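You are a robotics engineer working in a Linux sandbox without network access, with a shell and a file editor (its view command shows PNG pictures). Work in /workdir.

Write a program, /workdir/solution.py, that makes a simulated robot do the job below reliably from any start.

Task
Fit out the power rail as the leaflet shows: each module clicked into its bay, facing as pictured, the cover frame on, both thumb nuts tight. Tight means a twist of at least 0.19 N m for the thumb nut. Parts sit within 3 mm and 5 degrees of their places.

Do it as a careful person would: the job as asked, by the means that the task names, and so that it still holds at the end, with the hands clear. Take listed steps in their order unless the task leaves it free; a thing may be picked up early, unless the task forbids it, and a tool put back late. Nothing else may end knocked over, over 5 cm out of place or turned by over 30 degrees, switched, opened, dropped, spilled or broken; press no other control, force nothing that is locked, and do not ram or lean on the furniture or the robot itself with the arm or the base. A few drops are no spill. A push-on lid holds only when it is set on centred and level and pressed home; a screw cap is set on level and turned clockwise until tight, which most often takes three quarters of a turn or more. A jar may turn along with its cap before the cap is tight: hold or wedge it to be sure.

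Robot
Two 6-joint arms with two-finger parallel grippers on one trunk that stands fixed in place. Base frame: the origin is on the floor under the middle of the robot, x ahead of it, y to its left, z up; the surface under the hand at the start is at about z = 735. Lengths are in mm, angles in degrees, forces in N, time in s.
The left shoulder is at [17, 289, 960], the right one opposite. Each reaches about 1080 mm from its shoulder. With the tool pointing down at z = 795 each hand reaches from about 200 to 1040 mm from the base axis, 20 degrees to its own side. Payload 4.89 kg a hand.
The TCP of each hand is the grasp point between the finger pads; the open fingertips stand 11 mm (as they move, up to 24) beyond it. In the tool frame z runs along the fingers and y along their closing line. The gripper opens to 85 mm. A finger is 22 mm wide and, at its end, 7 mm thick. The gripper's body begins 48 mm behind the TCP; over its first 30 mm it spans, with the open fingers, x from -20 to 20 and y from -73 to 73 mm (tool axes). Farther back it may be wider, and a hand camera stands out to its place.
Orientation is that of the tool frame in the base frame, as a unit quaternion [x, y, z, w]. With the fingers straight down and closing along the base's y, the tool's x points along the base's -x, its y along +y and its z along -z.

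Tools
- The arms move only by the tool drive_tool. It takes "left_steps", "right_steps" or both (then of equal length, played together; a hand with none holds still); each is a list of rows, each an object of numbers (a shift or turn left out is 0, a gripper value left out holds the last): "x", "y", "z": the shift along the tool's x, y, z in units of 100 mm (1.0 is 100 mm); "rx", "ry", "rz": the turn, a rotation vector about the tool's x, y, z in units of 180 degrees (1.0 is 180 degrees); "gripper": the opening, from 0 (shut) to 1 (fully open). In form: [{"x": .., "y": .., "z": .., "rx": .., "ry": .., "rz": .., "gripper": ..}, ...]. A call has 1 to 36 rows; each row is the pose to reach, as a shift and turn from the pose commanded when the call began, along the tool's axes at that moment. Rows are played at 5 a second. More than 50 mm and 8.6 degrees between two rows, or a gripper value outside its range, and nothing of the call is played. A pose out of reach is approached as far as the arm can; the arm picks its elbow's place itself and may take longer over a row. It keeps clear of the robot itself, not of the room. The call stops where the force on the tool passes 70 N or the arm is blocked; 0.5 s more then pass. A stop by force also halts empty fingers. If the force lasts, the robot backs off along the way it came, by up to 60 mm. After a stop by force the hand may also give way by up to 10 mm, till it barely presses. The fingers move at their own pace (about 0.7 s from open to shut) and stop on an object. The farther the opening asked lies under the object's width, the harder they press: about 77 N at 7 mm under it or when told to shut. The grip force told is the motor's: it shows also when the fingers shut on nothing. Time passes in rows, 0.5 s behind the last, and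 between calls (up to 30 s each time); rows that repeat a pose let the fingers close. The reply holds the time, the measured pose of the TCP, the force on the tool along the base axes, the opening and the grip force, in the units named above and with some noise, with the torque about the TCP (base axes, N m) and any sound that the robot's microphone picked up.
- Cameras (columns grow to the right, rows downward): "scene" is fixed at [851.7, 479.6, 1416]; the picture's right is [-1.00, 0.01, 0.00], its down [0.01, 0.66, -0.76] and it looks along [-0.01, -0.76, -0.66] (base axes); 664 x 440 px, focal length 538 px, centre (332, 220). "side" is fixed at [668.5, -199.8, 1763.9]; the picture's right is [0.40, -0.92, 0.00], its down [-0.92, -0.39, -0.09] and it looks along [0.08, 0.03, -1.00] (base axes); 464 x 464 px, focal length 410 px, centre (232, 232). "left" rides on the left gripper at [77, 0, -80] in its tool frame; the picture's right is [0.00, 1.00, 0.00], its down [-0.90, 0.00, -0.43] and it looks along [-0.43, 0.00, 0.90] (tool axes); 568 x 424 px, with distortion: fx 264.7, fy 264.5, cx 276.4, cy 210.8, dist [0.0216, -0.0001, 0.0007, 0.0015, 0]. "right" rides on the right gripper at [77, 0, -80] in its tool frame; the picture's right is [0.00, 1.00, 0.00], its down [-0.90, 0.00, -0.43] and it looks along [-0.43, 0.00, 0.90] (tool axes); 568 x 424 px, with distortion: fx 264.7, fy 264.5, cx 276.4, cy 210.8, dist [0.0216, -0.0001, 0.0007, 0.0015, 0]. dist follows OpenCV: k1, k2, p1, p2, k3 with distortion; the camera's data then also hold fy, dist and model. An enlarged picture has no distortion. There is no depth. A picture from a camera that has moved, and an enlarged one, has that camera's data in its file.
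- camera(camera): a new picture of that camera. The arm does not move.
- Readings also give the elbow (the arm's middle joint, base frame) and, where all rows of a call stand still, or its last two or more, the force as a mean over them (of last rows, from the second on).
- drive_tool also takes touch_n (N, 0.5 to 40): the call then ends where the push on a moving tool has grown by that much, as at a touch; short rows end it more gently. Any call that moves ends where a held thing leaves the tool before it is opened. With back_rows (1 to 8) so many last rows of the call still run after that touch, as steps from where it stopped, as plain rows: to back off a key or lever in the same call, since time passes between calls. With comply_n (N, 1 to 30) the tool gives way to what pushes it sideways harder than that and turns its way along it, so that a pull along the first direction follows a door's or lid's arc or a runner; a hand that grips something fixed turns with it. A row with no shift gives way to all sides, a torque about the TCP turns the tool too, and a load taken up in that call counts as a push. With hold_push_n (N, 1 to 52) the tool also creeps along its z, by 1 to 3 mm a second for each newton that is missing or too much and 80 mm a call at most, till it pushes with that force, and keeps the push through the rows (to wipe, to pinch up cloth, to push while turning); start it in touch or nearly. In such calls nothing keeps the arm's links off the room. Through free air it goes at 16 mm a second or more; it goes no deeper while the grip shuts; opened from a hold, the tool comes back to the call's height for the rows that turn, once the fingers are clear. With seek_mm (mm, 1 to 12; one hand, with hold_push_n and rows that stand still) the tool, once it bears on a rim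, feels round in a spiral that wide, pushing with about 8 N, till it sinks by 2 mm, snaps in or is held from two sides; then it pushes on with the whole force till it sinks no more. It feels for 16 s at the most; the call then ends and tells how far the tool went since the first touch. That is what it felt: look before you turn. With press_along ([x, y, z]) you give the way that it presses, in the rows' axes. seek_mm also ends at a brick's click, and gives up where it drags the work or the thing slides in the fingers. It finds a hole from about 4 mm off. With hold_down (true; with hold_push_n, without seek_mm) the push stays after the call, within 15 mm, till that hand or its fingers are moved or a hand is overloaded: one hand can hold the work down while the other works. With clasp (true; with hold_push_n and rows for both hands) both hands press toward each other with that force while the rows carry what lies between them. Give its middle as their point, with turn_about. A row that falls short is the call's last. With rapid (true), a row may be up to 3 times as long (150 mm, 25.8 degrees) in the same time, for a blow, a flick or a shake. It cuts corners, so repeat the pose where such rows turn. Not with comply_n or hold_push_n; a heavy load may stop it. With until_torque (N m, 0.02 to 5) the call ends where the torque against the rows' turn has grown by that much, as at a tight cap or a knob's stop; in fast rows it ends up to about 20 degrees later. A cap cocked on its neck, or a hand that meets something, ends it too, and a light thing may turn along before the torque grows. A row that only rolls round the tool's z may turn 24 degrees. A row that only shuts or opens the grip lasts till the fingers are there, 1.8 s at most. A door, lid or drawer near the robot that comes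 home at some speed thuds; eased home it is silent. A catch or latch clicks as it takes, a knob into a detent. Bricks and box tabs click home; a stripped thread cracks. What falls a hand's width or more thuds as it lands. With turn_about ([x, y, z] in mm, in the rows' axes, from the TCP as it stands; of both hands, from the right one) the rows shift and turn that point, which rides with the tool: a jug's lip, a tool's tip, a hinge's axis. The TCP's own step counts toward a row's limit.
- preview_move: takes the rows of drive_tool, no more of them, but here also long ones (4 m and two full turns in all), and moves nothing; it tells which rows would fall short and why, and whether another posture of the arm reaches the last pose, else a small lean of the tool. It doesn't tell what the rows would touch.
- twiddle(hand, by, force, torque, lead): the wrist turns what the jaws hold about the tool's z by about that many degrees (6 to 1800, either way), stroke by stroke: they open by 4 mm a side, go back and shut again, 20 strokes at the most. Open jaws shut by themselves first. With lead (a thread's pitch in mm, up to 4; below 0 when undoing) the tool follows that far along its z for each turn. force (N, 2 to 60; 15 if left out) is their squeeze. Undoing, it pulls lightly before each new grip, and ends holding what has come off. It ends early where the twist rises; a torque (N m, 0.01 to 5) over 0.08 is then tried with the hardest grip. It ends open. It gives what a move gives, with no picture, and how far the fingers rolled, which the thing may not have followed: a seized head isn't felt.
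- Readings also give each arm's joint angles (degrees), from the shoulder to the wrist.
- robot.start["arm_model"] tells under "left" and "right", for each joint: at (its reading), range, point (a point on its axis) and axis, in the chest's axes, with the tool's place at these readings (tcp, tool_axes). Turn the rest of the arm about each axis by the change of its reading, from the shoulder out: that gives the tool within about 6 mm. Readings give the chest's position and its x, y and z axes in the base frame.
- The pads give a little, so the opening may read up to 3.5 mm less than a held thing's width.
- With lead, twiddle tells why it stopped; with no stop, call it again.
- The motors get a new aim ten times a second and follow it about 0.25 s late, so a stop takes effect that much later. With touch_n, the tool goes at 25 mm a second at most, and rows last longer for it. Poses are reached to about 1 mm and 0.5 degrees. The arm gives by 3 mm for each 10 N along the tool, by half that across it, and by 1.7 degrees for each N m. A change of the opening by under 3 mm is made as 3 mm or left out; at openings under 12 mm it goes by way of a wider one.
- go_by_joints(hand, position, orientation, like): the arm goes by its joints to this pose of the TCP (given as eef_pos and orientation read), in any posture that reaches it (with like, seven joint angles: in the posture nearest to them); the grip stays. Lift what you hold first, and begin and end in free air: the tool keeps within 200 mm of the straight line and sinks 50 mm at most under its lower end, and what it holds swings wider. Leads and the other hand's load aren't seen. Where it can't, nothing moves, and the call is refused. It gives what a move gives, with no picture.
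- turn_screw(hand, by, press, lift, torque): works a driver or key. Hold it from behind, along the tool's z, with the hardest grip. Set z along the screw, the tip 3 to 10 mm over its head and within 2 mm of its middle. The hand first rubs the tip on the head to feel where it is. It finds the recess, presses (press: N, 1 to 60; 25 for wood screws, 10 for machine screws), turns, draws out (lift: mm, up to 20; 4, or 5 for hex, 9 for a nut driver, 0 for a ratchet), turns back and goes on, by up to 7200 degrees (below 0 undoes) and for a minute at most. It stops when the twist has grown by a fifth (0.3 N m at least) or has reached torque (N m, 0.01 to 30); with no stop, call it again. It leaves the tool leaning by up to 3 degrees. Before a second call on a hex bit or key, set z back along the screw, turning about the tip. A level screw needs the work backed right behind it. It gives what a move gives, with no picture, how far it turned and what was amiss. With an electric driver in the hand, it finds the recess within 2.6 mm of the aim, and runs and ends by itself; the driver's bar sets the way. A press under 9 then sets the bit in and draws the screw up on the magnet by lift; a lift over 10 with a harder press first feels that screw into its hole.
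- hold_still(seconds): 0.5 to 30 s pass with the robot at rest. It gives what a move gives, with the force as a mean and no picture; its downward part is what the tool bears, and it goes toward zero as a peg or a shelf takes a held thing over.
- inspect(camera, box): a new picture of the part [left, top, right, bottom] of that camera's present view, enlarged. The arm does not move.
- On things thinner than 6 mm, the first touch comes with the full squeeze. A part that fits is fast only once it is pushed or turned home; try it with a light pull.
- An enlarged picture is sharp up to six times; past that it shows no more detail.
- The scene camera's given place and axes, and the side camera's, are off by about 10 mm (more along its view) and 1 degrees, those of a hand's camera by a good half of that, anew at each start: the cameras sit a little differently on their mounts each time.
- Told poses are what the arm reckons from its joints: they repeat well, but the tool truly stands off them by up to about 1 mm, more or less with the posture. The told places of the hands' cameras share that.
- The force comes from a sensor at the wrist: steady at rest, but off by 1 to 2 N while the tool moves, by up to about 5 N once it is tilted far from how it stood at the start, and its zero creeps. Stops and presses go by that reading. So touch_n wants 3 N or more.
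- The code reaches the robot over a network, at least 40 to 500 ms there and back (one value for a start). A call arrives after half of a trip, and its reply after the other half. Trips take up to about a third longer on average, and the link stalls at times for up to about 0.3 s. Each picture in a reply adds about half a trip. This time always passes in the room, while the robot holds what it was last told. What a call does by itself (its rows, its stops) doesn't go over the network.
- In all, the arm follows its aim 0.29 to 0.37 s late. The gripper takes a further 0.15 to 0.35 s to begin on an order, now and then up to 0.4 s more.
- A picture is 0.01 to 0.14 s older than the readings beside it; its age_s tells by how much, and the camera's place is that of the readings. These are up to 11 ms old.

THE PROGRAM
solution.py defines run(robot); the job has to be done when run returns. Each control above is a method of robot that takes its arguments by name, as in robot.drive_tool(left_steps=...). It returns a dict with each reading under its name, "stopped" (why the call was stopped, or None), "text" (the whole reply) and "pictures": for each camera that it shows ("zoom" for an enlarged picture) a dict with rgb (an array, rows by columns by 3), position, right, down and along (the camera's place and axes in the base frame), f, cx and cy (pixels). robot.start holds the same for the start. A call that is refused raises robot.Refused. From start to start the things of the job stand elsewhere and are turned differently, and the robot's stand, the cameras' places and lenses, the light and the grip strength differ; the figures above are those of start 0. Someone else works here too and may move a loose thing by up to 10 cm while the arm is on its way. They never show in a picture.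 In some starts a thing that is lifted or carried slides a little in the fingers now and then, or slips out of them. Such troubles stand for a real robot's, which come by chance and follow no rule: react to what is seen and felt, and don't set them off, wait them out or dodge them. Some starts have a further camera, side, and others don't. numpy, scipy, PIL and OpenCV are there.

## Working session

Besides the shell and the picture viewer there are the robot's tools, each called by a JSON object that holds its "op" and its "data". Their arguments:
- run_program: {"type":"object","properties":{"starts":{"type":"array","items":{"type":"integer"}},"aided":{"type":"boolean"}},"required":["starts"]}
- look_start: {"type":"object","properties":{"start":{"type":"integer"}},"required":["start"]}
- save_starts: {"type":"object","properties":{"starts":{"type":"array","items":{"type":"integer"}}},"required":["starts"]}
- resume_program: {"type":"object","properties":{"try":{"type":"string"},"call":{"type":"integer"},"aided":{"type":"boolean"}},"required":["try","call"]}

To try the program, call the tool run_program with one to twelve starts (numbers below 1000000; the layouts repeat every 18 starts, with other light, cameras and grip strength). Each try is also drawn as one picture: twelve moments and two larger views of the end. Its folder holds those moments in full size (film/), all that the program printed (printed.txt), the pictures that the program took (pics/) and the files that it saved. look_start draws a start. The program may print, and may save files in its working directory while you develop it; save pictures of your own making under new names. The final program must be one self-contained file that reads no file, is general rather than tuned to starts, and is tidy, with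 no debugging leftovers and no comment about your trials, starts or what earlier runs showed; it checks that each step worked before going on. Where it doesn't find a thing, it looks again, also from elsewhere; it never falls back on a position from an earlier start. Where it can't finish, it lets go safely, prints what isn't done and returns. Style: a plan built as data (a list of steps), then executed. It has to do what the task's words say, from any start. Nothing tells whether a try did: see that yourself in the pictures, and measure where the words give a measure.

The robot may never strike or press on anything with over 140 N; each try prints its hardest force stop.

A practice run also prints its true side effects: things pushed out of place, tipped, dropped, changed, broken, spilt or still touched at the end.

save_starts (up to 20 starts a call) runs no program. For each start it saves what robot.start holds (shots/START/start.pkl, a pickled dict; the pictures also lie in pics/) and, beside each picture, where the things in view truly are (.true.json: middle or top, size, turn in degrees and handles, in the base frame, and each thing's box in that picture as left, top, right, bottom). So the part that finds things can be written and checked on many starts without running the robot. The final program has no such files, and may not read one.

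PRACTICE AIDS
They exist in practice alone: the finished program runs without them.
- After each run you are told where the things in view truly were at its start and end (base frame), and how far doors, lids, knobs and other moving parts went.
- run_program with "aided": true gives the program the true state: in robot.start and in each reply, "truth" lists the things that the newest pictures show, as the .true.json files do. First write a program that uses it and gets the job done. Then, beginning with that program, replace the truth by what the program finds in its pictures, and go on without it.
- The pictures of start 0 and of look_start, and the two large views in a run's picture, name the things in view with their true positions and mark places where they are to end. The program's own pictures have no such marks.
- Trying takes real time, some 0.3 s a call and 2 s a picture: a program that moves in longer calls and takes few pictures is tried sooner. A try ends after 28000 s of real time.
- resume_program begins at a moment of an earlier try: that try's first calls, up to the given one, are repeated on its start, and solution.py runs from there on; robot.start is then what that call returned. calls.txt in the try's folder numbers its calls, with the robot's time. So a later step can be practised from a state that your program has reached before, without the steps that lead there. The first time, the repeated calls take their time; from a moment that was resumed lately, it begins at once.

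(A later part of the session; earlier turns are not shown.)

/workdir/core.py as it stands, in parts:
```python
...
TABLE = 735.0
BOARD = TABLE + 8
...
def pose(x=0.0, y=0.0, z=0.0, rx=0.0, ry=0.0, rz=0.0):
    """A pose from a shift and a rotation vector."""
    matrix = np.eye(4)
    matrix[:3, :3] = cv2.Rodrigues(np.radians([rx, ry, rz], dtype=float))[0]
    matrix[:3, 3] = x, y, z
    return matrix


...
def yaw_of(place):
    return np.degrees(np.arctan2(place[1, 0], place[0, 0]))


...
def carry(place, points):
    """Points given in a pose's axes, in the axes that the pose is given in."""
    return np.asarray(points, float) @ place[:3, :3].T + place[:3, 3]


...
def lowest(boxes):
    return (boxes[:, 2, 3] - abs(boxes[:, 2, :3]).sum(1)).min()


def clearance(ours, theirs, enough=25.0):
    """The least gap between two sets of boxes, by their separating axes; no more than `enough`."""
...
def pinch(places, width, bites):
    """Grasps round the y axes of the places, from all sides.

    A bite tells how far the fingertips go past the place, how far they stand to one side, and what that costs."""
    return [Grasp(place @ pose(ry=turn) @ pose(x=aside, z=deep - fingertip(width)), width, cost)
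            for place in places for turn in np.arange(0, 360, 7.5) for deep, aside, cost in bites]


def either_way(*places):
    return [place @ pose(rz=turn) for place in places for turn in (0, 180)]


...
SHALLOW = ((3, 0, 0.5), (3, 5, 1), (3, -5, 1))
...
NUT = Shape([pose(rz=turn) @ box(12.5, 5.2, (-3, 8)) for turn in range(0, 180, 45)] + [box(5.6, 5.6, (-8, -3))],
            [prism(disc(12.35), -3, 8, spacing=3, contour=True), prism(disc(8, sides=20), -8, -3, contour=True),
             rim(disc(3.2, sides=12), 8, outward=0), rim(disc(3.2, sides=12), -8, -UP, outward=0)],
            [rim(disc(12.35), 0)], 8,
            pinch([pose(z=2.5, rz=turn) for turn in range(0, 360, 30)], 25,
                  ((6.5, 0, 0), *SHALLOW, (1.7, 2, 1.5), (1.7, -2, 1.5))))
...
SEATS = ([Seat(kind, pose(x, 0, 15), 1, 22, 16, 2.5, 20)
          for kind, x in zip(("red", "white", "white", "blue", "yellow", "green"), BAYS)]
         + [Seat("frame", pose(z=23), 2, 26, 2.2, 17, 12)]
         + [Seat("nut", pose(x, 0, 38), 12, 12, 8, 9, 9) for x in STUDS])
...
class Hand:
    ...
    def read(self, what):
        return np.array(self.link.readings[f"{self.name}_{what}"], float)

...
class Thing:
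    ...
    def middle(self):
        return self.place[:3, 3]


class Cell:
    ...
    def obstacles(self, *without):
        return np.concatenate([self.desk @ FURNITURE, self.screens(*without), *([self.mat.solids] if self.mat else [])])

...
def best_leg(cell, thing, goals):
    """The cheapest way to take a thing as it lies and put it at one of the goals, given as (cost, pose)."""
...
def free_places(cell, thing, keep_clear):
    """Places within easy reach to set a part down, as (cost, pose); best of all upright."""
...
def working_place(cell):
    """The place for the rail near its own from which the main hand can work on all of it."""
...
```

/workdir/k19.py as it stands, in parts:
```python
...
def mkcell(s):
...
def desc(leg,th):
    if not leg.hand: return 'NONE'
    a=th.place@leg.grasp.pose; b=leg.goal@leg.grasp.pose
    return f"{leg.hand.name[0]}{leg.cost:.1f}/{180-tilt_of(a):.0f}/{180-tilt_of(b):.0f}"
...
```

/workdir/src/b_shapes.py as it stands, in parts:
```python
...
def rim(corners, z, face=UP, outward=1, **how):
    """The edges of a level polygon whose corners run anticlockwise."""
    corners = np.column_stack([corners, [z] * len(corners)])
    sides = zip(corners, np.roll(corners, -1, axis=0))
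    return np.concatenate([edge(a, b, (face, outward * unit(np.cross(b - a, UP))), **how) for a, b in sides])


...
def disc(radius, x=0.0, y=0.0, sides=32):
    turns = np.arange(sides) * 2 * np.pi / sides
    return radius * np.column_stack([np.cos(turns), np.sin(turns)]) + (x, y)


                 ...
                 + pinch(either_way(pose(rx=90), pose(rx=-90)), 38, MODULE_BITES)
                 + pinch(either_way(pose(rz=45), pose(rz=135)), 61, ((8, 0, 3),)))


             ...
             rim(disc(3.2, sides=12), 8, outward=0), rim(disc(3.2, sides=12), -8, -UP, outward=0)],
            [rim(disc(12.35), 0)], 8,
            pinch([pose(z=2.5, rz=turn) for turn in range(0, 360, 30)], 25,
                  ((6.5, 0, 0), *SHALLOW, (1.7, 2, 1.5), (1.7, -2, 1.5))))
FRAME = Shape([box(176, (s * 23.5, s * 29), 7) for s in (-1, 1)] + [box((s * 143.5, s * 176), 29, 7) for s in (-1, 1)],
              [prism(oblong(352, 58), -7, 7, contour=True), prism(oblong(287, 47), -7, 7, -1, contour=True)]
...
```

```bash
cd /workdir && cat > k48.py <<'EOF'
# the dropped nut of 2017 with other grasp sets
from k19 import *
import core
BASE=list(NUT.grasps)
FACE=pinch(either_way(pose(rx=90)),16,((6,0,3),(1,0,3.3),(-2,0,4)))
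CORNER=pinch([pose(z=2.5, rz=turn) for turn in range(0, 360, 30)], 25,((1.7,8,2.5),(1.7,-8,2.5)))
FINE=pinch([pose(z=2.5, rz=turn) for turn in range(15, 360, 30)], 25,((6.5, 0, 0), *SHALLOW, (1.7, 2, 1.5), (1.7, -2, 1.5)))
if __name__=='__main__':
  c=mkcell(1); c.rail.place=pose(911,-259,759,rz=yaw_of(c.rail.place)); c.fitted=[Thing(q.kind,c.rail.place@q.pose) for q in SEATS[:8]]
  print(carry(inv(c.desk),(1009,-489,748)),yaw_of(c.desk),[h.base for h in c.hands])
  for yaw in range(0,360,15):
    th=Thing('nut',pose(1009,-489,747.5,rz=yaw)@pose(ry=90)); c.loose=[th]
    out=[]
    for G in (BASE,FACE,CORNER,FINE):
        NUT.grasps=G; leg=best_leg(c,th,free_places(c,th,())); out.append(desc(leg,th))
    print(yaw,round(clearance(th.solids,c.mat.solids),1),out,flush=True)
EOF
time python k48.py
```

```text
[418. 156. 748.] 0.0 [array([  60. , -419.9,  960. ]), array([ 60. , 420.1, 960. ])]
0 2.5 ['NONE', 'NONE', 'NONE', 'NONE']
15 0.8 ['NONE', 'NONE', 'NONE', 'NONE']
30 0.2 ['NONE', 'r21.4/23/23', 'NONE', 'NONE']
45 0.5 ['NONE', 'r20.6/15/15', 'NONE', 'NONE']
60 1.8 ['NONE', 'r21.2/23/23', 'NONE', 'NONE']
75 4.0 ['NONE', 'NONE', 'NONE', 'NONE']
90 7.0 ['NONE', 'NONE', 'NONE', 'r14.5/21/21']
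105 4.0 ['r17.9/38/38', 'NONE', 'r20.7/38/38', 'r13.8/21/21']
120 1.8 ['NONE', 'NONE', 'r18.4/30/30', 'r15.2/27/27']
135 0.5 ['NONE', 'NONE', 'r17.5/22/22', 'NONE']
150 0.2 ['NONE', 'NONE', 'r18.1/22/22', 'NONE']
165 0.8 ['NONE', 'NONE', 'NONE', 'NONE']
180 2.5 ['NONE', 'NONE', 'NONE', 'NONE']
195 2.1 ['NONE', 'NONE', 'NONE', 'NONE']
210 2.7 ['NONE', 'r21.4/22/22', 'NONE', 'NONE']
225 4.0 ['NONE', 'r20.6/15/15', 'NONE', 'NONE']
240 5.3 ['NONE', 'r21.2/22/22', 'NONE', 'NONE']
255 5.8 ['NONE', 'NONE', 'NONE', 'r14.0/17/17']
270 7.0 ['NONE', 'NONE', 'NONE', 'r13.8/21/21']
285 5.8 ['r17.7/38/38', 'NONE', 'r20.7/38/38', 'r13.8/21/21']
300 5.3 ['NONE', 'NONE', 'r18.4/30/30', 'r15.2/27/27']
315 4.0 ['NONE', 'NONE', 'r17.5/23/23', 'NONE']
330 2.7 ['NONE', 'NONE', 'r18.1/23/23', 'NONE']
345 2.1 ['NONE', 'NONE', 'NONE', 'NONE']
real	0m52.848s
user	0m51.840s
sys	0m0.182s
```

View /workdir/runs/021_start2017/pics/708_zoom.png

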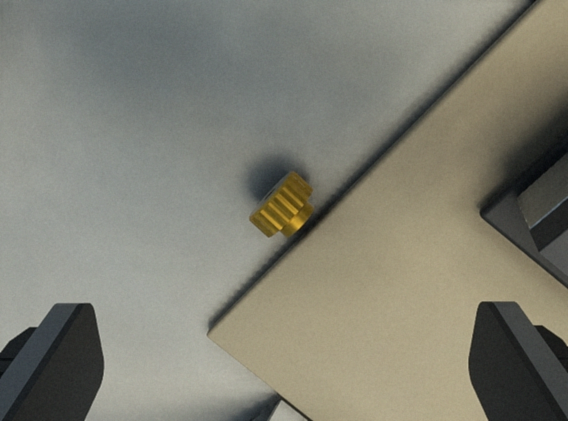

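```bash
cd /workdir && cat > k49.py <<'EOF'
# dropped nuts without a grasp: which families of grasps recover them
from k48 import *
BITES=((6.5, 0, 0), *SHALLOW, (1.7, 2, 1.5), (1.7, -2, 1.5))
def ring(turns,bites): return pinch([pose(z=2.5, rz=t) for t in turns],25,bites)
T10=ring([t for t in range(0,360,10) if t%30],BITES)
C15=ring(range(15,360,30),((1.7,8,2.5),(1.7,-8,2.5)))
SETS=dict(fine=FINE,t10=T10,face=FACE,corner=CORNER,c15=C15)
def run(s,N):
    rng=np.random.default_rng(s); c=mkcell(s); c.rail.place=working_place(c); parts=list(c.loose); n=0
    c.fitted=[Thing(q.kind,c.rail.place@q.pose) for q in SEATS[:7]]; cand=[t for t in parts if t.kind=='nut']
    while n<N:
        t0=cand[rng.integers(len(cand))]; a=rng.uniform(0,6.283); r=45*np.sqrt(rng.uniform())
        name,st=[('rim',pose(ry=90)),('rim',pose(ry=90)),('up',pose()),('down',pose(rx=180))][rng.integers(4)]
        P=pose(*(t0.middle[:2]+r*np.array([np.cos(a),np.sin(a)])),0,rz=rng.uniform(0,360))@st
        th=Thing('nut',P); c.loose=[]
        ins=-max(abs(carry(inv(c.mat.place),P[:3,3])[:2])-(170,260))
        P[2,3]=(BOARD if ins>0 else TABLE)-lowest(P@th.shape.solids)
        if clearance(th.solids,c.obstacles(),1)<-0.5 or carry(inv(c.desk),P[:3,3])[0]<25: continue
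        c.loose=[th]; n+=1; NUT.grasps=BASE; F=free_places(c,th,())
        if not best_leg(c,th,F).hand:
            out=[]
            for k,G in SETS.items():
                NUT.grasps=G; out.append(k if best_leg(c,th,F).hand else '-')
            print(s,name,carry(inv(c.desk),P[:3,3]).round().astype(int).tolist(),int(yaw_of(inv(c.desk)@P@inv(st)))%360,f'ins {ins:.0f} d {norm((P[:3,3]-c.main.base)[:2]):.0f} rail {clearance(th.solids,c.rail.solids,99):.0f}',*out,flush=True)
if __name__=='__main__':
  for s in map(int,sys.argv[2:]): run(s,int(sys.argv[1]))
EOF
(python k49.py 16 0 1 2 3 4 5 6 7 8 > k49a.txt 2>&1 &) ; timeout 560 python k49.py 16 9 10 11 12 13 14 15 16 17 > k49b.txt 2>&1; sleep 15; cat k49a.txt k49b.txt
```

```text
0 down [247, 118, 743] 54 ins -53 d 780 rail 99 - - - corner c15
0 rim [229, 88, 748] 18 ins -83 d 765 rail 99 - - face - -
1 rim [429, 150, 748] 163 ins -21 d 963 rail 50 - - - - -
1 rim [406, 186, 756] 94 ins 15 d 938 rail 18 fine t10 - - c15
1 rim [429, 155, 748] 29 ins -16 d 963 rail 56 - - face - -
1 rim [459, 176, 756] 260 ins 5 d 991 rail 64 - t10 - - -
2 rim [374, 138, 748] 33 ins -33 d 906 rail 94 fine t10 face - c15
2 rim [367, 71, 748] 54 ins -100 d 904 rail 99 - - - - -
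2 rim [372, 73, 748] 228 ins -98 d 908 rail 99 - - - - -
2 down [374, 73, 743] 67 ins -98 d 911 rail 99 - - - corner c15
2 rim [413, 85, 748] 250 ins -86 d 949 rail 99 fine - - - -
2 rim [401, 131, 748] 40 ins -40 d 933 rail 99 fine t10 face - c15
3 rim [348, 133, 748] 210 ins -38 d 884 rail 59 fine t10 face - c15
3 rim [347, 51, 748] 36 ins -120 d 895 rail 99 - - face - -
3 down [321, 112, 743] 52 ins -59 d 859 rail 80 - - - corner c15
3 rim [344, 54, 748] 205 ins -117 d 892 rail 99 - - face - -
3 down [320, 68, 743] 350 ins -103 d 865 rail 99 - - - corner c15
3 down [348, 83, 743] 132 ins -88 d 890 rail 99 - - - corner c15
8 rim [235, 642, 756] 233 ins 49 d 897 rail 8 - - face corner c15
8 rim [259, 691, 756] 184 ins 0 d 944 rail 52 - - face - -
8 rim [241, 641, 756] 48 ins 50 d 902 rail 9 - - face corner c15
10 rim [375, 123, 748] 350 ins -48 d 912 rail 99 fine t10 - - c15
10 rim [385, 651, 756] 89 ins 40 d 1011 rail 59 fine t10 face - c15
10 down [364, 117, 743] 53 ins -54 d 902 rail 99 - - - corner c15
10 down [375, 104, 743] 287 ins -67 d 914 rail 99 - - - corner c15
12 rim [388, 100, 748] 64 ins -71 d 922 rail 99 fine - - - c15
12 rim [374, 143, 748] 41 ins -28 d 906 rail 99 - t10 face - c15
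12 rim [391, 96, 748] 67 ins -75 d 925 rail 99 fine t10 - - c15
12 rim [378, 145, 748] 239 ins -26 d 909 rail 99 fine t10 face - c15
12 rim [386, 100, 748] 217 ins -71 d 920 rail 99 - - face - -
12 down [365, 71, 743] 257 ins -100 d 902 rail 99 - - - corner c15
12 rim [411, 92, 748] 171 ins -79 d 946 rail 99 - - - - -
12 down [340, 106, 743] 248 ins -65 d 873 rail 99 - - - corner c15
12 down [393, 123, 743] 275 ins -48 d 925 rail 99 - - - corner c15
13 down [297, 115, 743] 94 ins -51 d 830 rail 88 - - - corner c15
13 rim [236, 173, 756] 19 ins 5 d 767 rail 27 fine t10 face - c15
13 down [301, 128, 743] 67 ins -38 d 834 rail 74 - - - corner c15
17 down [141, 221, 743] 182 ins -16 d 673 rail 99 fine t10 - corner c15
```

```bash
cd /workdir && rm -rf src_021 && cp -r src src_021 && python - <<'EOF'
p='src/b_shapes.py'; s=open(p).read()
old='''            [rim(disc(12.35), 0)], 8,
            pinch([pose(z=2.5, rz=turn) for turn in range(0, 360, 30)], 25,
                  ((6.5, 0, 0), *SHALLOW, (1.7, 2, 1.5), (1.7, -2, 1.5))))
'''
new='''            [rim(disc(12.35), 0)], 8, NUT_GRASPS)
'''
assert old in s; s=s.replace(old,new)
old='''                 + pinch(either_way(pose(rz=45), pose(rz=135)), 61, ((8, 0, 3),)))
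'''
new=old+'''NUT_BITES = ((6.5, 0, 0), *SHALLOW, (1.7, 2, 1.5), (1.7, -2, 1.5), (1.7, 8, 5), (1.7, -8, 5))
NUT_GRASPS = (pinch([pose(z=2.5, rz=turn) for turn in range(0, 360, 15)], 25, NUT_BITES)
              + pinch(either_way(pose(rx=90)), 16, ((6, 0, 3), (1, 0, 3.3), (-2, 0, 4))))
'''
assert old in s; s=s.replace(old,new)
open(p,'w').write(s)
EOF
./build.sh dev_run.py && diff -r src src_021; cat show.sh
```

```text
diff -r src/b_shapes.py src_021/b_shapes.py
88,90d87
< NUT_BITES = ((6.5, 0, 0), *SHALLOW, (1.7, 2, 1.5), (1.7, -2, 1.5), (1.7, 8, 5), (1.7, -8, 5))
< NUT_GRASPS = (pinch([pose(z=2.5, rz=turn) for turn in range(0, 360, 15)], 25, NUT_BITES)
<               + pinch(either_way(pose(rx=90)), 16, ((6, 0, 3), (1, 0, 3.3), (-2, 0, 4))))
105c102,104
<             [rim(disc(12.35), 0)], 8, NUT_GRASPS)
---
>             [rim(disc(12.35), 0)], 8,
>             pinch([pose(z=2.5, rz=turn) for turn in range(0, 360, 30)], 25,
>                   ((6.5, 0, 0), *SHALLOW, (1.7, 2, 1.5), (1.7, -2, 1.5))))
#!/bin/bash
# show.sh run from to
sed -E "s/(right|left) joints allow[^|]*//; s/stopped in row ([0-9]+) \((right|left) hand\)/STOP\1/; s/the force on the tool changed by as much as was asked/touch/; s/; the commanded pose (is now the measured one|now lies on the row.s line, as far along as the tool got)//g; s/\| STOP.*//; s/'press_along': \[[^]]*\],? ?//; s/\.0,/,/g; s/  +/ /g" runs/$1/dev.txt | awk -v a=$2 -v b=$3 '{if(match($0,/^\[[0-9]+ /)){n=substr($0,2,RLENGTH-2)+0} if(n>=a&&n<=b)print}' | cut -c1-${4:-260}
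```

{"op": "run_program", "data": {"starts": [2017]}}

```text
start 2017: the program ran to its end; ended at 1580 s after 711 calls; force stops 0; side effects: none; picture: runs/022_start2017/film.png
truly, at the start (base frame, mm): power rail middle [923.0, -215.0, 772.0], turned -90.0 degrees; cover frame middle [1033.0, -215.0, 750.0], turned -90.0 degrees; red switch module middle [816.0, -72.0, 762.0], turned -90.0 degrees; white outlet module middle [847.0, 18.0, 762.0], turned -107.0 degrees; white outlet module middle [769.0, -492.0, 759.0], turned -164.0 degrees; blue charger module middle [930.0, -545.0, 754.0], turned -160.0 degrees; yellow network module middle [817.0, -199.0, 762.0], turned -25.0 degrees; green video module middle [736.0, -319.0, 760.0], turned 144.0 degrees; thumb nut middle [791.0, 1.0, 751.0], turned 87.0 degrees; thumb nut middle [1014.0, -471.0, 751.0], turned 131.0 degrees; red porch middle [788.0, 112.0, 761.0], turned -90.0 degrees; mast middle [783.0, 183.0, 768.0], turned 0.0 degrees; site sign middle [818.0, 245.0, 762.0], turned -90.0 degrees; model tree middle [818.0, 315.0, 769.0], turned -90.0 degrees; white roof middle [856.0, 183.0, 748.0], turned -90.0 degrees; green roof middle [866.0, 102.0, 748.0], turned -90.0 degrees
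truly, at the end (base frame, mm): power rail middle [924.0, -210.0, 772.0], turned -90.0 degrees; cover frame middle [924.0, -209.0, 782.0], turned 90.0 degrees; red switch module middle [924.0, -90.0, 774.0], turned -90.0 degrees; white outlet module middle [924.0, -138.0, 774.0], turned -90.0 degrees; white outlet module middle [924.0, -186.0, 774.0], turned -90.0 degrees; blue charger module middle [924.0, -234.0, 774.0], turned -90.0 degrees; yellow network module middle [924.0, -282.0, 774.0], turned -90.0 degrees; green video module middle [924.0, -330.0, 774.0], turned -90.0 degrees; thumb nut middle [924.0, -50.0, 797.0], turned 170.0 degrees; thumb nut middle [924.0, -370.0, 797.0], turned 55.0 degrees
click in the blue charger module: the blue part has slipped in the fingers
tighten the second thumb nut: the nut part has slipped in the fingers
put the rail back: the rail met something on its way
put the rail back: the rail is not in sight
The power rail is fitted out.
```

```bash
cd /workdir && grep -n "=====" runs/022_start2017/dev.txt; ./show.sh 022_start2017 500 720 230 | grep -v "until_torque" | tail -120
```

```text
1:[0 0s] ===== find the rail and the parts
15:[58 150s] ===== bring the rail within reach
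23:[75 194s] ===== click in the red switch module
39:[105 249s] ===== click in the first white outlet module
55:[134 306s] ===== click in the second white outlet module
79:[183 413s] ===== click in the blue charger module
119:[266 587s] ===== click in the yellow network module
135:[295 645s] ===== click in the green video module
151:[324 706s] ===== put on the cover frame
180:[382 849s] ===== tighten the first thumb nut
209:[488 1097s] ===== tighten the second thumb nut
248:[629 1421s] ===== put the rail back
265:[710 1575s] ===== take the hands away
[501 1132s] take nut right lean 15 cost 0.5 w 25.7/25 j [-10. 73. 32. 120. 94. 13.]
[502 1134s] r {} -> [1009.5, -469.1, 792.5] F [1.5, -1, -0.3] M [0.15, 0.21, 0.02] w 0.0 STOP4: the held thing left the tool | stopped in row 4 (right hand): the held thing left the tool
[503 1135s] r {'seconds': 1} -> [1009.5, -469.1, 792.4] F [1.5, -0.9, -0.3] M [0.14, 0.22, 0.02] w 0.0 
[522 1165s] sighting None sh 0.18 nut at [ 917.7 -419.1 797. ] yaw -87.4 tilt 0.0
[522 1165s] survey 
 rail at [ 910.4 -259.3 772. ] yaw -87.4 tilt 0.0
 nut at [1014.9 -471.1 751. ] yaw -59.2 tilt 0.0
[527 1183s] examine nut at [1014.9 -471.2 751. ] yaw -84.6 tilt 0.0
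[529 1189s] track nut at [1015.4 -471.3 751. ] yaw -84.7 tilt 0.0 sh 0.98
[531 1195s] r {'touch_n': 10} -> [1011.1, -469.2, 770.5] F [0.8, -0.4, -0.6] M [0.08, 0.11, 0.04] w 37.5 
[535 1202s] take nut right lean 15 cost 0 w 25.1/25 j [-10. 74. 31. 119. 94. 14.]
[537 1207s] skim True [ 917. -416. 850.]
[538 1207s] check_hold nut at [ 916.9 -420.2 830.2] yaw -147.2 tilt 0.1 sh 0.89 w 25.1
[538 1207s] track rail at [ 909.8 -259.4 772. ] yaw -87.4 tilt 0.0 sh 0.86
[540 1210s] r {'touch_n': 6} -> [916.9, -414.6, 833.8] F [0.6, -1.3, -0.7] M [0.2, 0.12, 0.02] w 25.1 
[544 1216s] r {'touch_n': 4} -> [916.2, -414.8, 828.4] F [1.1, -0.8, 1.5] M [0.15, 0.19, -0.02] w 25.1 STOP5: touch | stopped in row 5 (right hand): the force on the tool changed by as much as was asked
[545 1220s] r {'hold_push_n': 9, } -> [917.2, -414.5, 822.5] F [0.3, -0.6, 8.4] M [0.04, 0.39, -0.04] w 25.1 
[546 1222s] r {'hold_push_n': 4, } -> [917.1, -414.6, 822.5] F [1.4, -0.3, 5.5] M [-0.08, 0.44, -0.04] w 25.1 
[548 1226s] release ok
[549 1226s] sighting [0.3 0.2 6.2] sh 0.98 nut at [ 917.2 -419.5 803.2] yaw -87.4 tilt 0.0
[552 1234s] track rail at [ 909.4 -258.7 772. ] yaw -87.0 tilt 0.0 sh 0.80
[552 1234s] sighting [ 0. -0.6 5. ] sh 0.96 nut at [ 917.2 -418.6 802. ] yaw -87.0 tilt 0.0
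[554 1238s] r {'touch_n': 8} -> [916.6, -417.8, 821.2] F [0.4, 0, -0.3] M [0.02, 0.07, 0.04] w 36.9 
[626 1417s] tighten True M [-0.07 0.13 0.41]
[629 1421s] track rail at [ 910.7 -258.8 772. ] yaw -87.8 tilt 0.0 sh 0.76
[629 1421s] sighting [-0. 0.2 -1.7] sh 0.88 nut at [ 917.1 -418.6 795.3] yaw -87.8 tilt 0.0
[629 1421s] ===== put the rail back
[632 1428s] track rail at [ 910.2 -259.9 772. ] yaw -87.4 tilt 0.0 sh 0.90
[634 1434s] r {'touch_n': 10} -> [909.7, -260.2, 774.6] F [0.8, 0.1, -0.4] M [0.01, 0.14, 0.04] w 70.7 
[638 1441s] take rail right lean 0 cost 0 w 58.0/58 j [ 2. 64. 45. 109. 90. 89.]
[642 1449s] r {'touch_n': 20} -> [921.7, -217.8, 797.3] F [-9.8, -1.2, -7.9] M [0.1, 0.1, 0.08] w 58.0 STOP14: touch | stopped in row 14 (right hand): the force on the tool changed by as much as was asked
[643 1450s] r {'touch_n': 5} -> [921.8, -217.7, 797.3] F [-5.4, -0.4, -9.4] M [0.06, 0.1, 0.08] w 58.0 STOP3: touch | stopped in row 3 (right hand): the force on the tool changed by as much as was asked
[645 1454s] release ok
[677 1508s] survey RETRY the rail is not in sight
[693 1537s] survey 
 rail at [ 921.7 -226.3 772. ] yaw -89.3 tilt 0.0
[695 1546s] track rail at [ 921.7 -226.9 772. ] yaw -89.2 tilt 0.0 sh 0.73
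[697 1551s] r {'touch_n': 10} -> [921.8, -227.3, 774.3] F [0.9, -0.2, -0.1] M [0.06, 0.14, 0.06] w 70.1 
[701 1558s] take rail right lean 0 cost 0 w 58.0/58 j [ 4. 68. 36. 104. 90. 93.]
[705 1565s] r {'touch_n': 20} -> [924.1, -215.1, 794.3] F [4, -0.4, -1.9] M [0.06, 0, 0.01] w 58.0 
[706 1567s] r {'touch_n': 14} -> [924.2, -215.1, 794.4] F [-0.1, -0.3, -14.7] M [0.06, -0.24, 0.0] w 58.0 STOP6: touch | stopped in row 6 (right hand): the force on the tool changed by as much as was asked
[708 1571s] release ok
[710 1575s] track rail at [ 924.9 -215.2 772. ] yaw -90.2 tilt 0.0 sh 0.69
[710 1575s] ===== take the hands away
[711 1580s] cpu 118.434436727
```

View /workdir/runs/022_start2017/film.png

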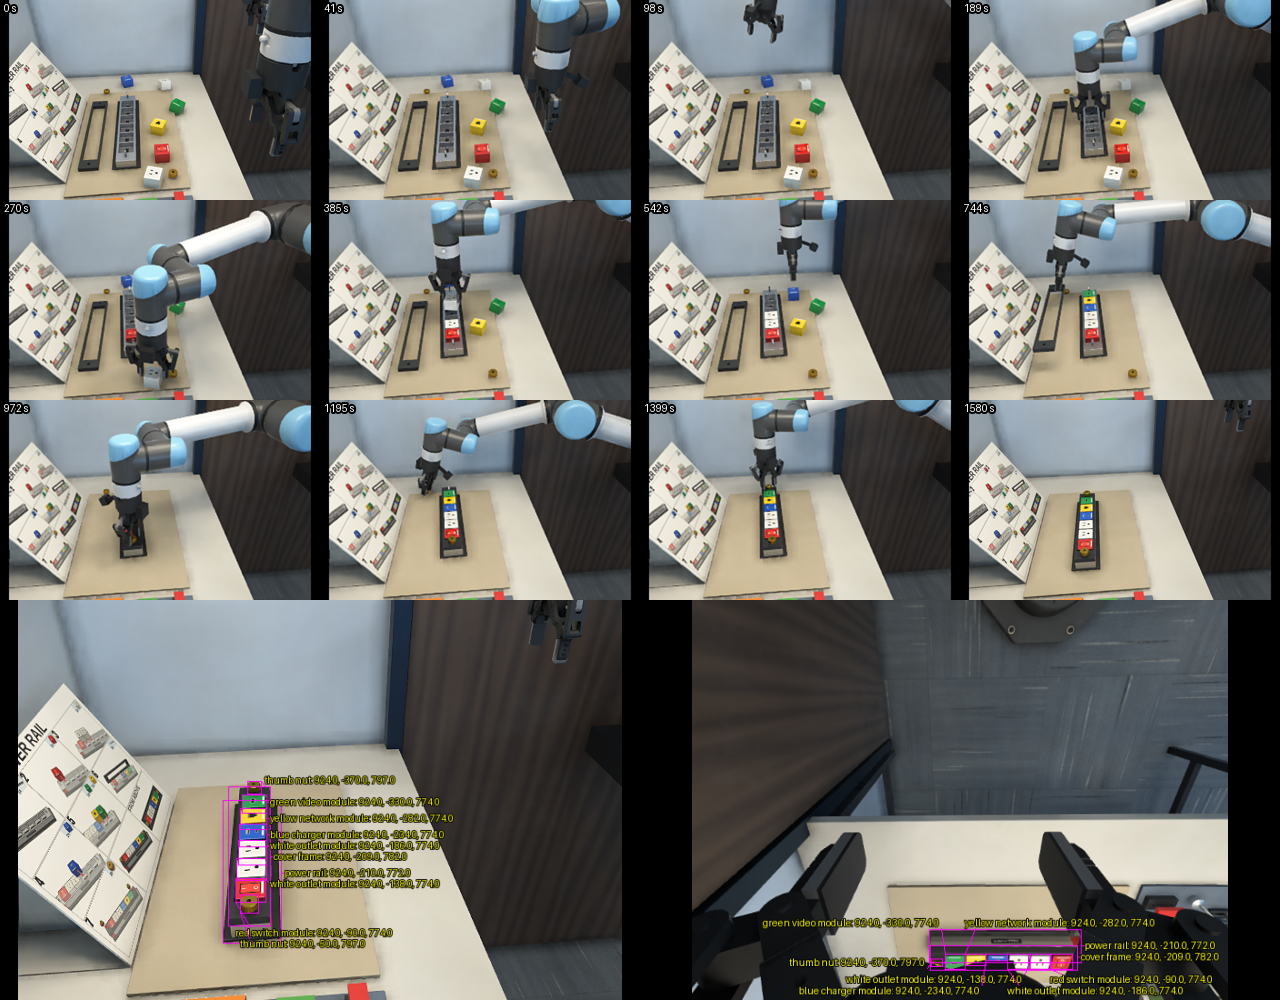

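```bash
cd /workdir && sed -n '15,22p;248,266p' runs/022_start2017/dev.txt | cut -c1-420; for r in runs/020_start101[2-9]; do echo $r; grep -A7 "put the rail back" $r/dev.txt | grep touch_n | cut -c1-150; done
```

```text
[58 150s] ===== bring the rail within reach
[61 163s] track rail at [ 922.9 -215.1  772. ] yaw -89.9 tilt 0.0 sh 0.98
[63 168s]     r {'touch_n': 10} -> [923.0, -215.0, 774.6] F [0.7, 0.1, 0.3] M [0.01, 0.11, 0.01] w 70.4   right joints allow a turn about the tool's z of: [80.0, -270.0]
[67 175s] take rail right lean 0 cost 0 w 58.0/58 j [  5.  69.  36. 105.  90.  94.]
[70 183s]     r {'touch_n': 20} -> [907.3, -259.2, 784.0] F [0.3, 0.6, -18.6] M [-0.07, 0.06, 0.01] w 58.0   right joints allow a turn about the tool's z of: [80.0, -260.0]
[71 186s]     r {'touch_n': 14} -> [907.7, -259.7, 773.8] F [-0.8, 0.4, -16.2] M [-0.02, -0.02, 0.01] w 58.0 stopped in row 11 (right hand): the force on the tool changed by as much as was asked; the commanded pose now lies on the row's line, as far along as the tool got  right joints allow a turn about the tool's z of: [80.0, -260.0] | stopped in row 11 (right hand): the force on the tool changed by as much as was a
[73 190s] release ok
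[75 194s] track rail at [ 907.5 -259.8  772. ] yaw -87.3 tilt 0.0 sh 0.99
[629 1421s] ===== put the rail back
[632 1428s] track rail at [ 910.2 -259.9  772. ] yaw -87.4 tilt 0.0 sh 0.90
[634 1434s]     r {'touch_n': 10} -> [909.7, -260.2, 774.6] F [0.8, 0.1, -0.4] M [0.01, 0.14, 0.04] w 70.7   right joints allow a turn about the tool's z of: [80.0, -260.0]
[638 1441s] take rail right lean 0 cost 0 w 58.0/58 j [  2.  64.  45. 109.  90.  89.]
[642 1449s]     r {'touch_n': 20} -> [921.7, -217.8, 797.3] F [-9.8, -1.2, -7.9] M [0.1, 0.1, 0.08] w 58.0 stopped in row 14 (right hand): the force on the tool changed by as much as was asked; the commanded pose now lies on the row's line, as far along as the tool got  right joints allow a turn about the tool's z of: [80.0, -270.0] | stopped in row 14 (right hand): the force on the tool changed by as much as was ask
[643 1450s]     r {'touch_n': 5} -> [921.8, -217.7, 797.3] F [-5.4, -0.4, -9.4] M [0.06, 0.1, 0.08] w 58.0 stopped in row 3 (right hand): the force on the tool changed by as much as was asked; the commanded pose now lies on the row's line, as far along as the tool got  right joints allow a turn about the tool's z of: [80.0, -270.0] | stopped in row 3 (right hand): the force on the tool changed by as much as was asked
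[645 1454s] release ok
[677 1508s] survey RETRY the rail is not in sight
[693 1537s] survey 
      rail at [ 921.7 -226.3  772. ] yaw -89.3 tilt 0.0
[695 1546s] track rail at [ 921.7 -226.9  772. ] yaw -89.2 tilt 0.0 sh 0.73
[697 1551s]     r {'touch_n': 10} -> [921.8, -227.3, 774.3] F [0.9, -0.2, -0.1] M [0.06, 0.14, 0.06] w 70.1   right joints allow a turn about the tool's z of: [80.0, -260.0]
[701 1558s] take rail right lean 0 cost 0 w 58.0/58 j [  4.  68.  36. 104.  90.  93.]
[705 1565s]     r {'touch_n': 20} -> [924.1, -215.1, 794.3] F [4.0, -0.4, -1.9] M [0.06, 0.0, 0.01] w 58.0   right joints allow a turn about the tool's z of: [80.0, -270.0]
[706 1567s]     r {'touch_n': 14} -> [924.2, -215.1, 794.4] F [-0.1, -0.3, -14.7] M [0.06, -0.24, 0.0] w 58.0 stopped in row 6 (right hand): the force on the tool changed by as much as was asked; the commanded pose now lies on the row's line, as far along as the tool got  right joints allow a turn about the tool's z of: [80.0, -270.0] | stopped in row 6 (right hand): the force on the tool changed by as much as was as
[708 1571s] release ok
[710 1575s] track rail at [ 924.9 -215.2  772. ] yaw -90.2 tilt 0.0 sh 0.69
[710 1575s] ===== take the hands away
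[711 1580s] cpu 118.434436727
runs/020_start1012
[541 1249s]     r {'touch_n': 10} -> [920.2, -265.1, 774.5] F [-0.4, 0.1, 0.5] M [-0.02, -0.08, 0.06] w 70.8   right joints allow a turn about the too
[550 1264s]     r {'touch_n': 20} -> [922.6, -264.3, 777.2] F [0.1, 0.6, -22.4] M [-0.1, 0.0, 0.04] w 58.0   right joints allow a turn about the tool'
[551 1266s]     r {'touch_n': 14} -> [922.5, -264.6, 774.9] F [-3.1, 0.7, -18.2] M [-0.04, -0.11, 0.03] w 58.0 stopped in row 6 (right hand): the forc
runs/020_start1013
[564 1369s]     r {'touch_n': 10} -> [838.3, -154.6, 774.4] F [0.8, 1.4, 0.5] M [-0.23, 0.08, 0.01] w 69.9   right joints allow a turn about the tool'
[572 1386s]     r {'touch_n': 20} -> [905.7, -116.8, 796.0] F [1.6, 4.1, 0.0] M [-0.34, 0.13, 0.0] w 58.0 stopped in row 22 (right hand): the force on
[573 1388s]     r {'touch_n': 5} -> [905.7, -116.8, 796.0] F [-0.6, 3.6, 0.3] M [-0.25, 0.01, -0.01] w 58.0 stopped in row 4 (right hand): the force o
runs/020_start1014
[548 1186s]     r {'touch_n': 10} -> [884.8, -181.4, 774.5] F [-0.2, 0.0, 0.6] M [-0.02, -0.02, 0.01] w 69.6   right joints allow a turn about the too
[555 1200s]     r {'touch_n': 20} -> [922.6, -165.7, 784.9] F [-1.1, -0.5, -23.5] M [0.04, -0.13, 0.0] w 58.4   right joints allow a turn about the to
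[556 1203s]     r {'touch_n': 14} -> [923.7, -166.0, 774.0] F [-1.9, 0.4, -18.7] M [-0.37, -0.09, -0.22] w 58.4 stopped in row 11 (right hand): the fo
runs/020_start1015
[536 1299s]     r {'touch_n': 10} -> [900.2, -195.5, 774.5] F [-0.1, -0.5, 1.2] M [0.05, 0.01, 0.03] w 71.0   right joints allow a turn about the tool
[543 1314s]     r {'touch_n': 20} -> [922.9, -165.3, 785.6] F [-0.2, -0.3, -22.4] M [0.0, 0.0, 0.0] w 58.1   right joints allow a turn about the tool'
[544 1317s]     r {'touch_n': 14} -> [922.8, -165.3, 774.7] F [-1.3, -0.8, -17.6] M [0.14, 0.06, 0.04] w 58.1 stopped in row 11 (right hand): the forc
runs/020_start1016
[614 1438s]     r {'touch_n': 10} -> [903.8, -181.1, 774.7] F [-1.2, -0.5, 0.1] M [0.08, -0.17, 0.03] w 70.8   right joints allow a turn about the too
[619 1449s]     r {'touch_n': 20} -> [922.2, -165.5, 785.5] F [-1.6, -0.1, -23.4] M [0.02, -0.23, 0.01] w 58.1   right joints allow a turn about the t
[620 1452s]     r {'touch_n': 14} -> [923.0, -165.9, 775.2] F [-2.2, -0.5, -18.8] M [0.21, -0.09, 0.0] w 58.1 stopped in row 11 (right hand): the forc
runs/020_start1017
[585 1222s]     r {'touch_n': 10} -> [906.3, -210.4, 774.1] F [0.0, -0.7, 0.7] M [0.09, -0.03, 0.02] w 70.3   right joints allow a turn about the tool
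[593 1236s]     r {'touch_n': 20} -> [908.0, -181.9, 785.7] F [-0.2, -0.7, -22.5] M [0.12, -0.03, 0.0] w 58.1   right joints allow a turn about the to
[594 1239s]     r {'touch_n': 14} -> [909.0, -180.7, 775.1] F [-2.3, -0.9, -19.2] M [0.13, -0.13, 0.02] w 58.1 stopped in row 11 (right hand): the for
runs/020_start1018
[654 1601s]     r {'touch_n': 10} -> [899.8, -231.0, 774.7] F [0.2, -0.9, -0.2] M [0.09, 0.03, 0.02] w 70.8   right joints allow a turn about the tool
[662 1617s]     r {'touch_n': 20} -> [922.9, -214.7, 785.7] F [-0.3, -0.4, -23.8] M [0.02, -0.07, 0.01] w 57.9   right joints allow a turn about the t
[663 1620s]     r {'touch_n': 14} -> [922.7, -215.2, 774.2] F [-1.6, -0.3, -17.8] M [-0.1, -0.19, 0.02] w 57.9 stopped in row 11 (right hand): the for
runs/020_start1019
[601 1380s]     r {'touch_n': 10} -> [897.2, -227.4, 774.6] F [0.2, -0.3, 0.3] M [0.05, 0.02, 0.05] w 69.8   right joints allow a turn about the tool'
[609 1395s]     r {'touch_n': 20} -> [920.3, -214.0, 785.0] F [0.3, -0.2, -23.2] M [0.02, 0.02, 0.02] w 58.0   right joints allow a turn about the too
[610 1398s]     r {'touch_n': 14} -> [920.3, -214.3, 774.3] F [0.5, 0.8, -20.2] M [-0.43, -0.04, -0.18] w 58.0 stopped in row 10 (right hand): the for
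```

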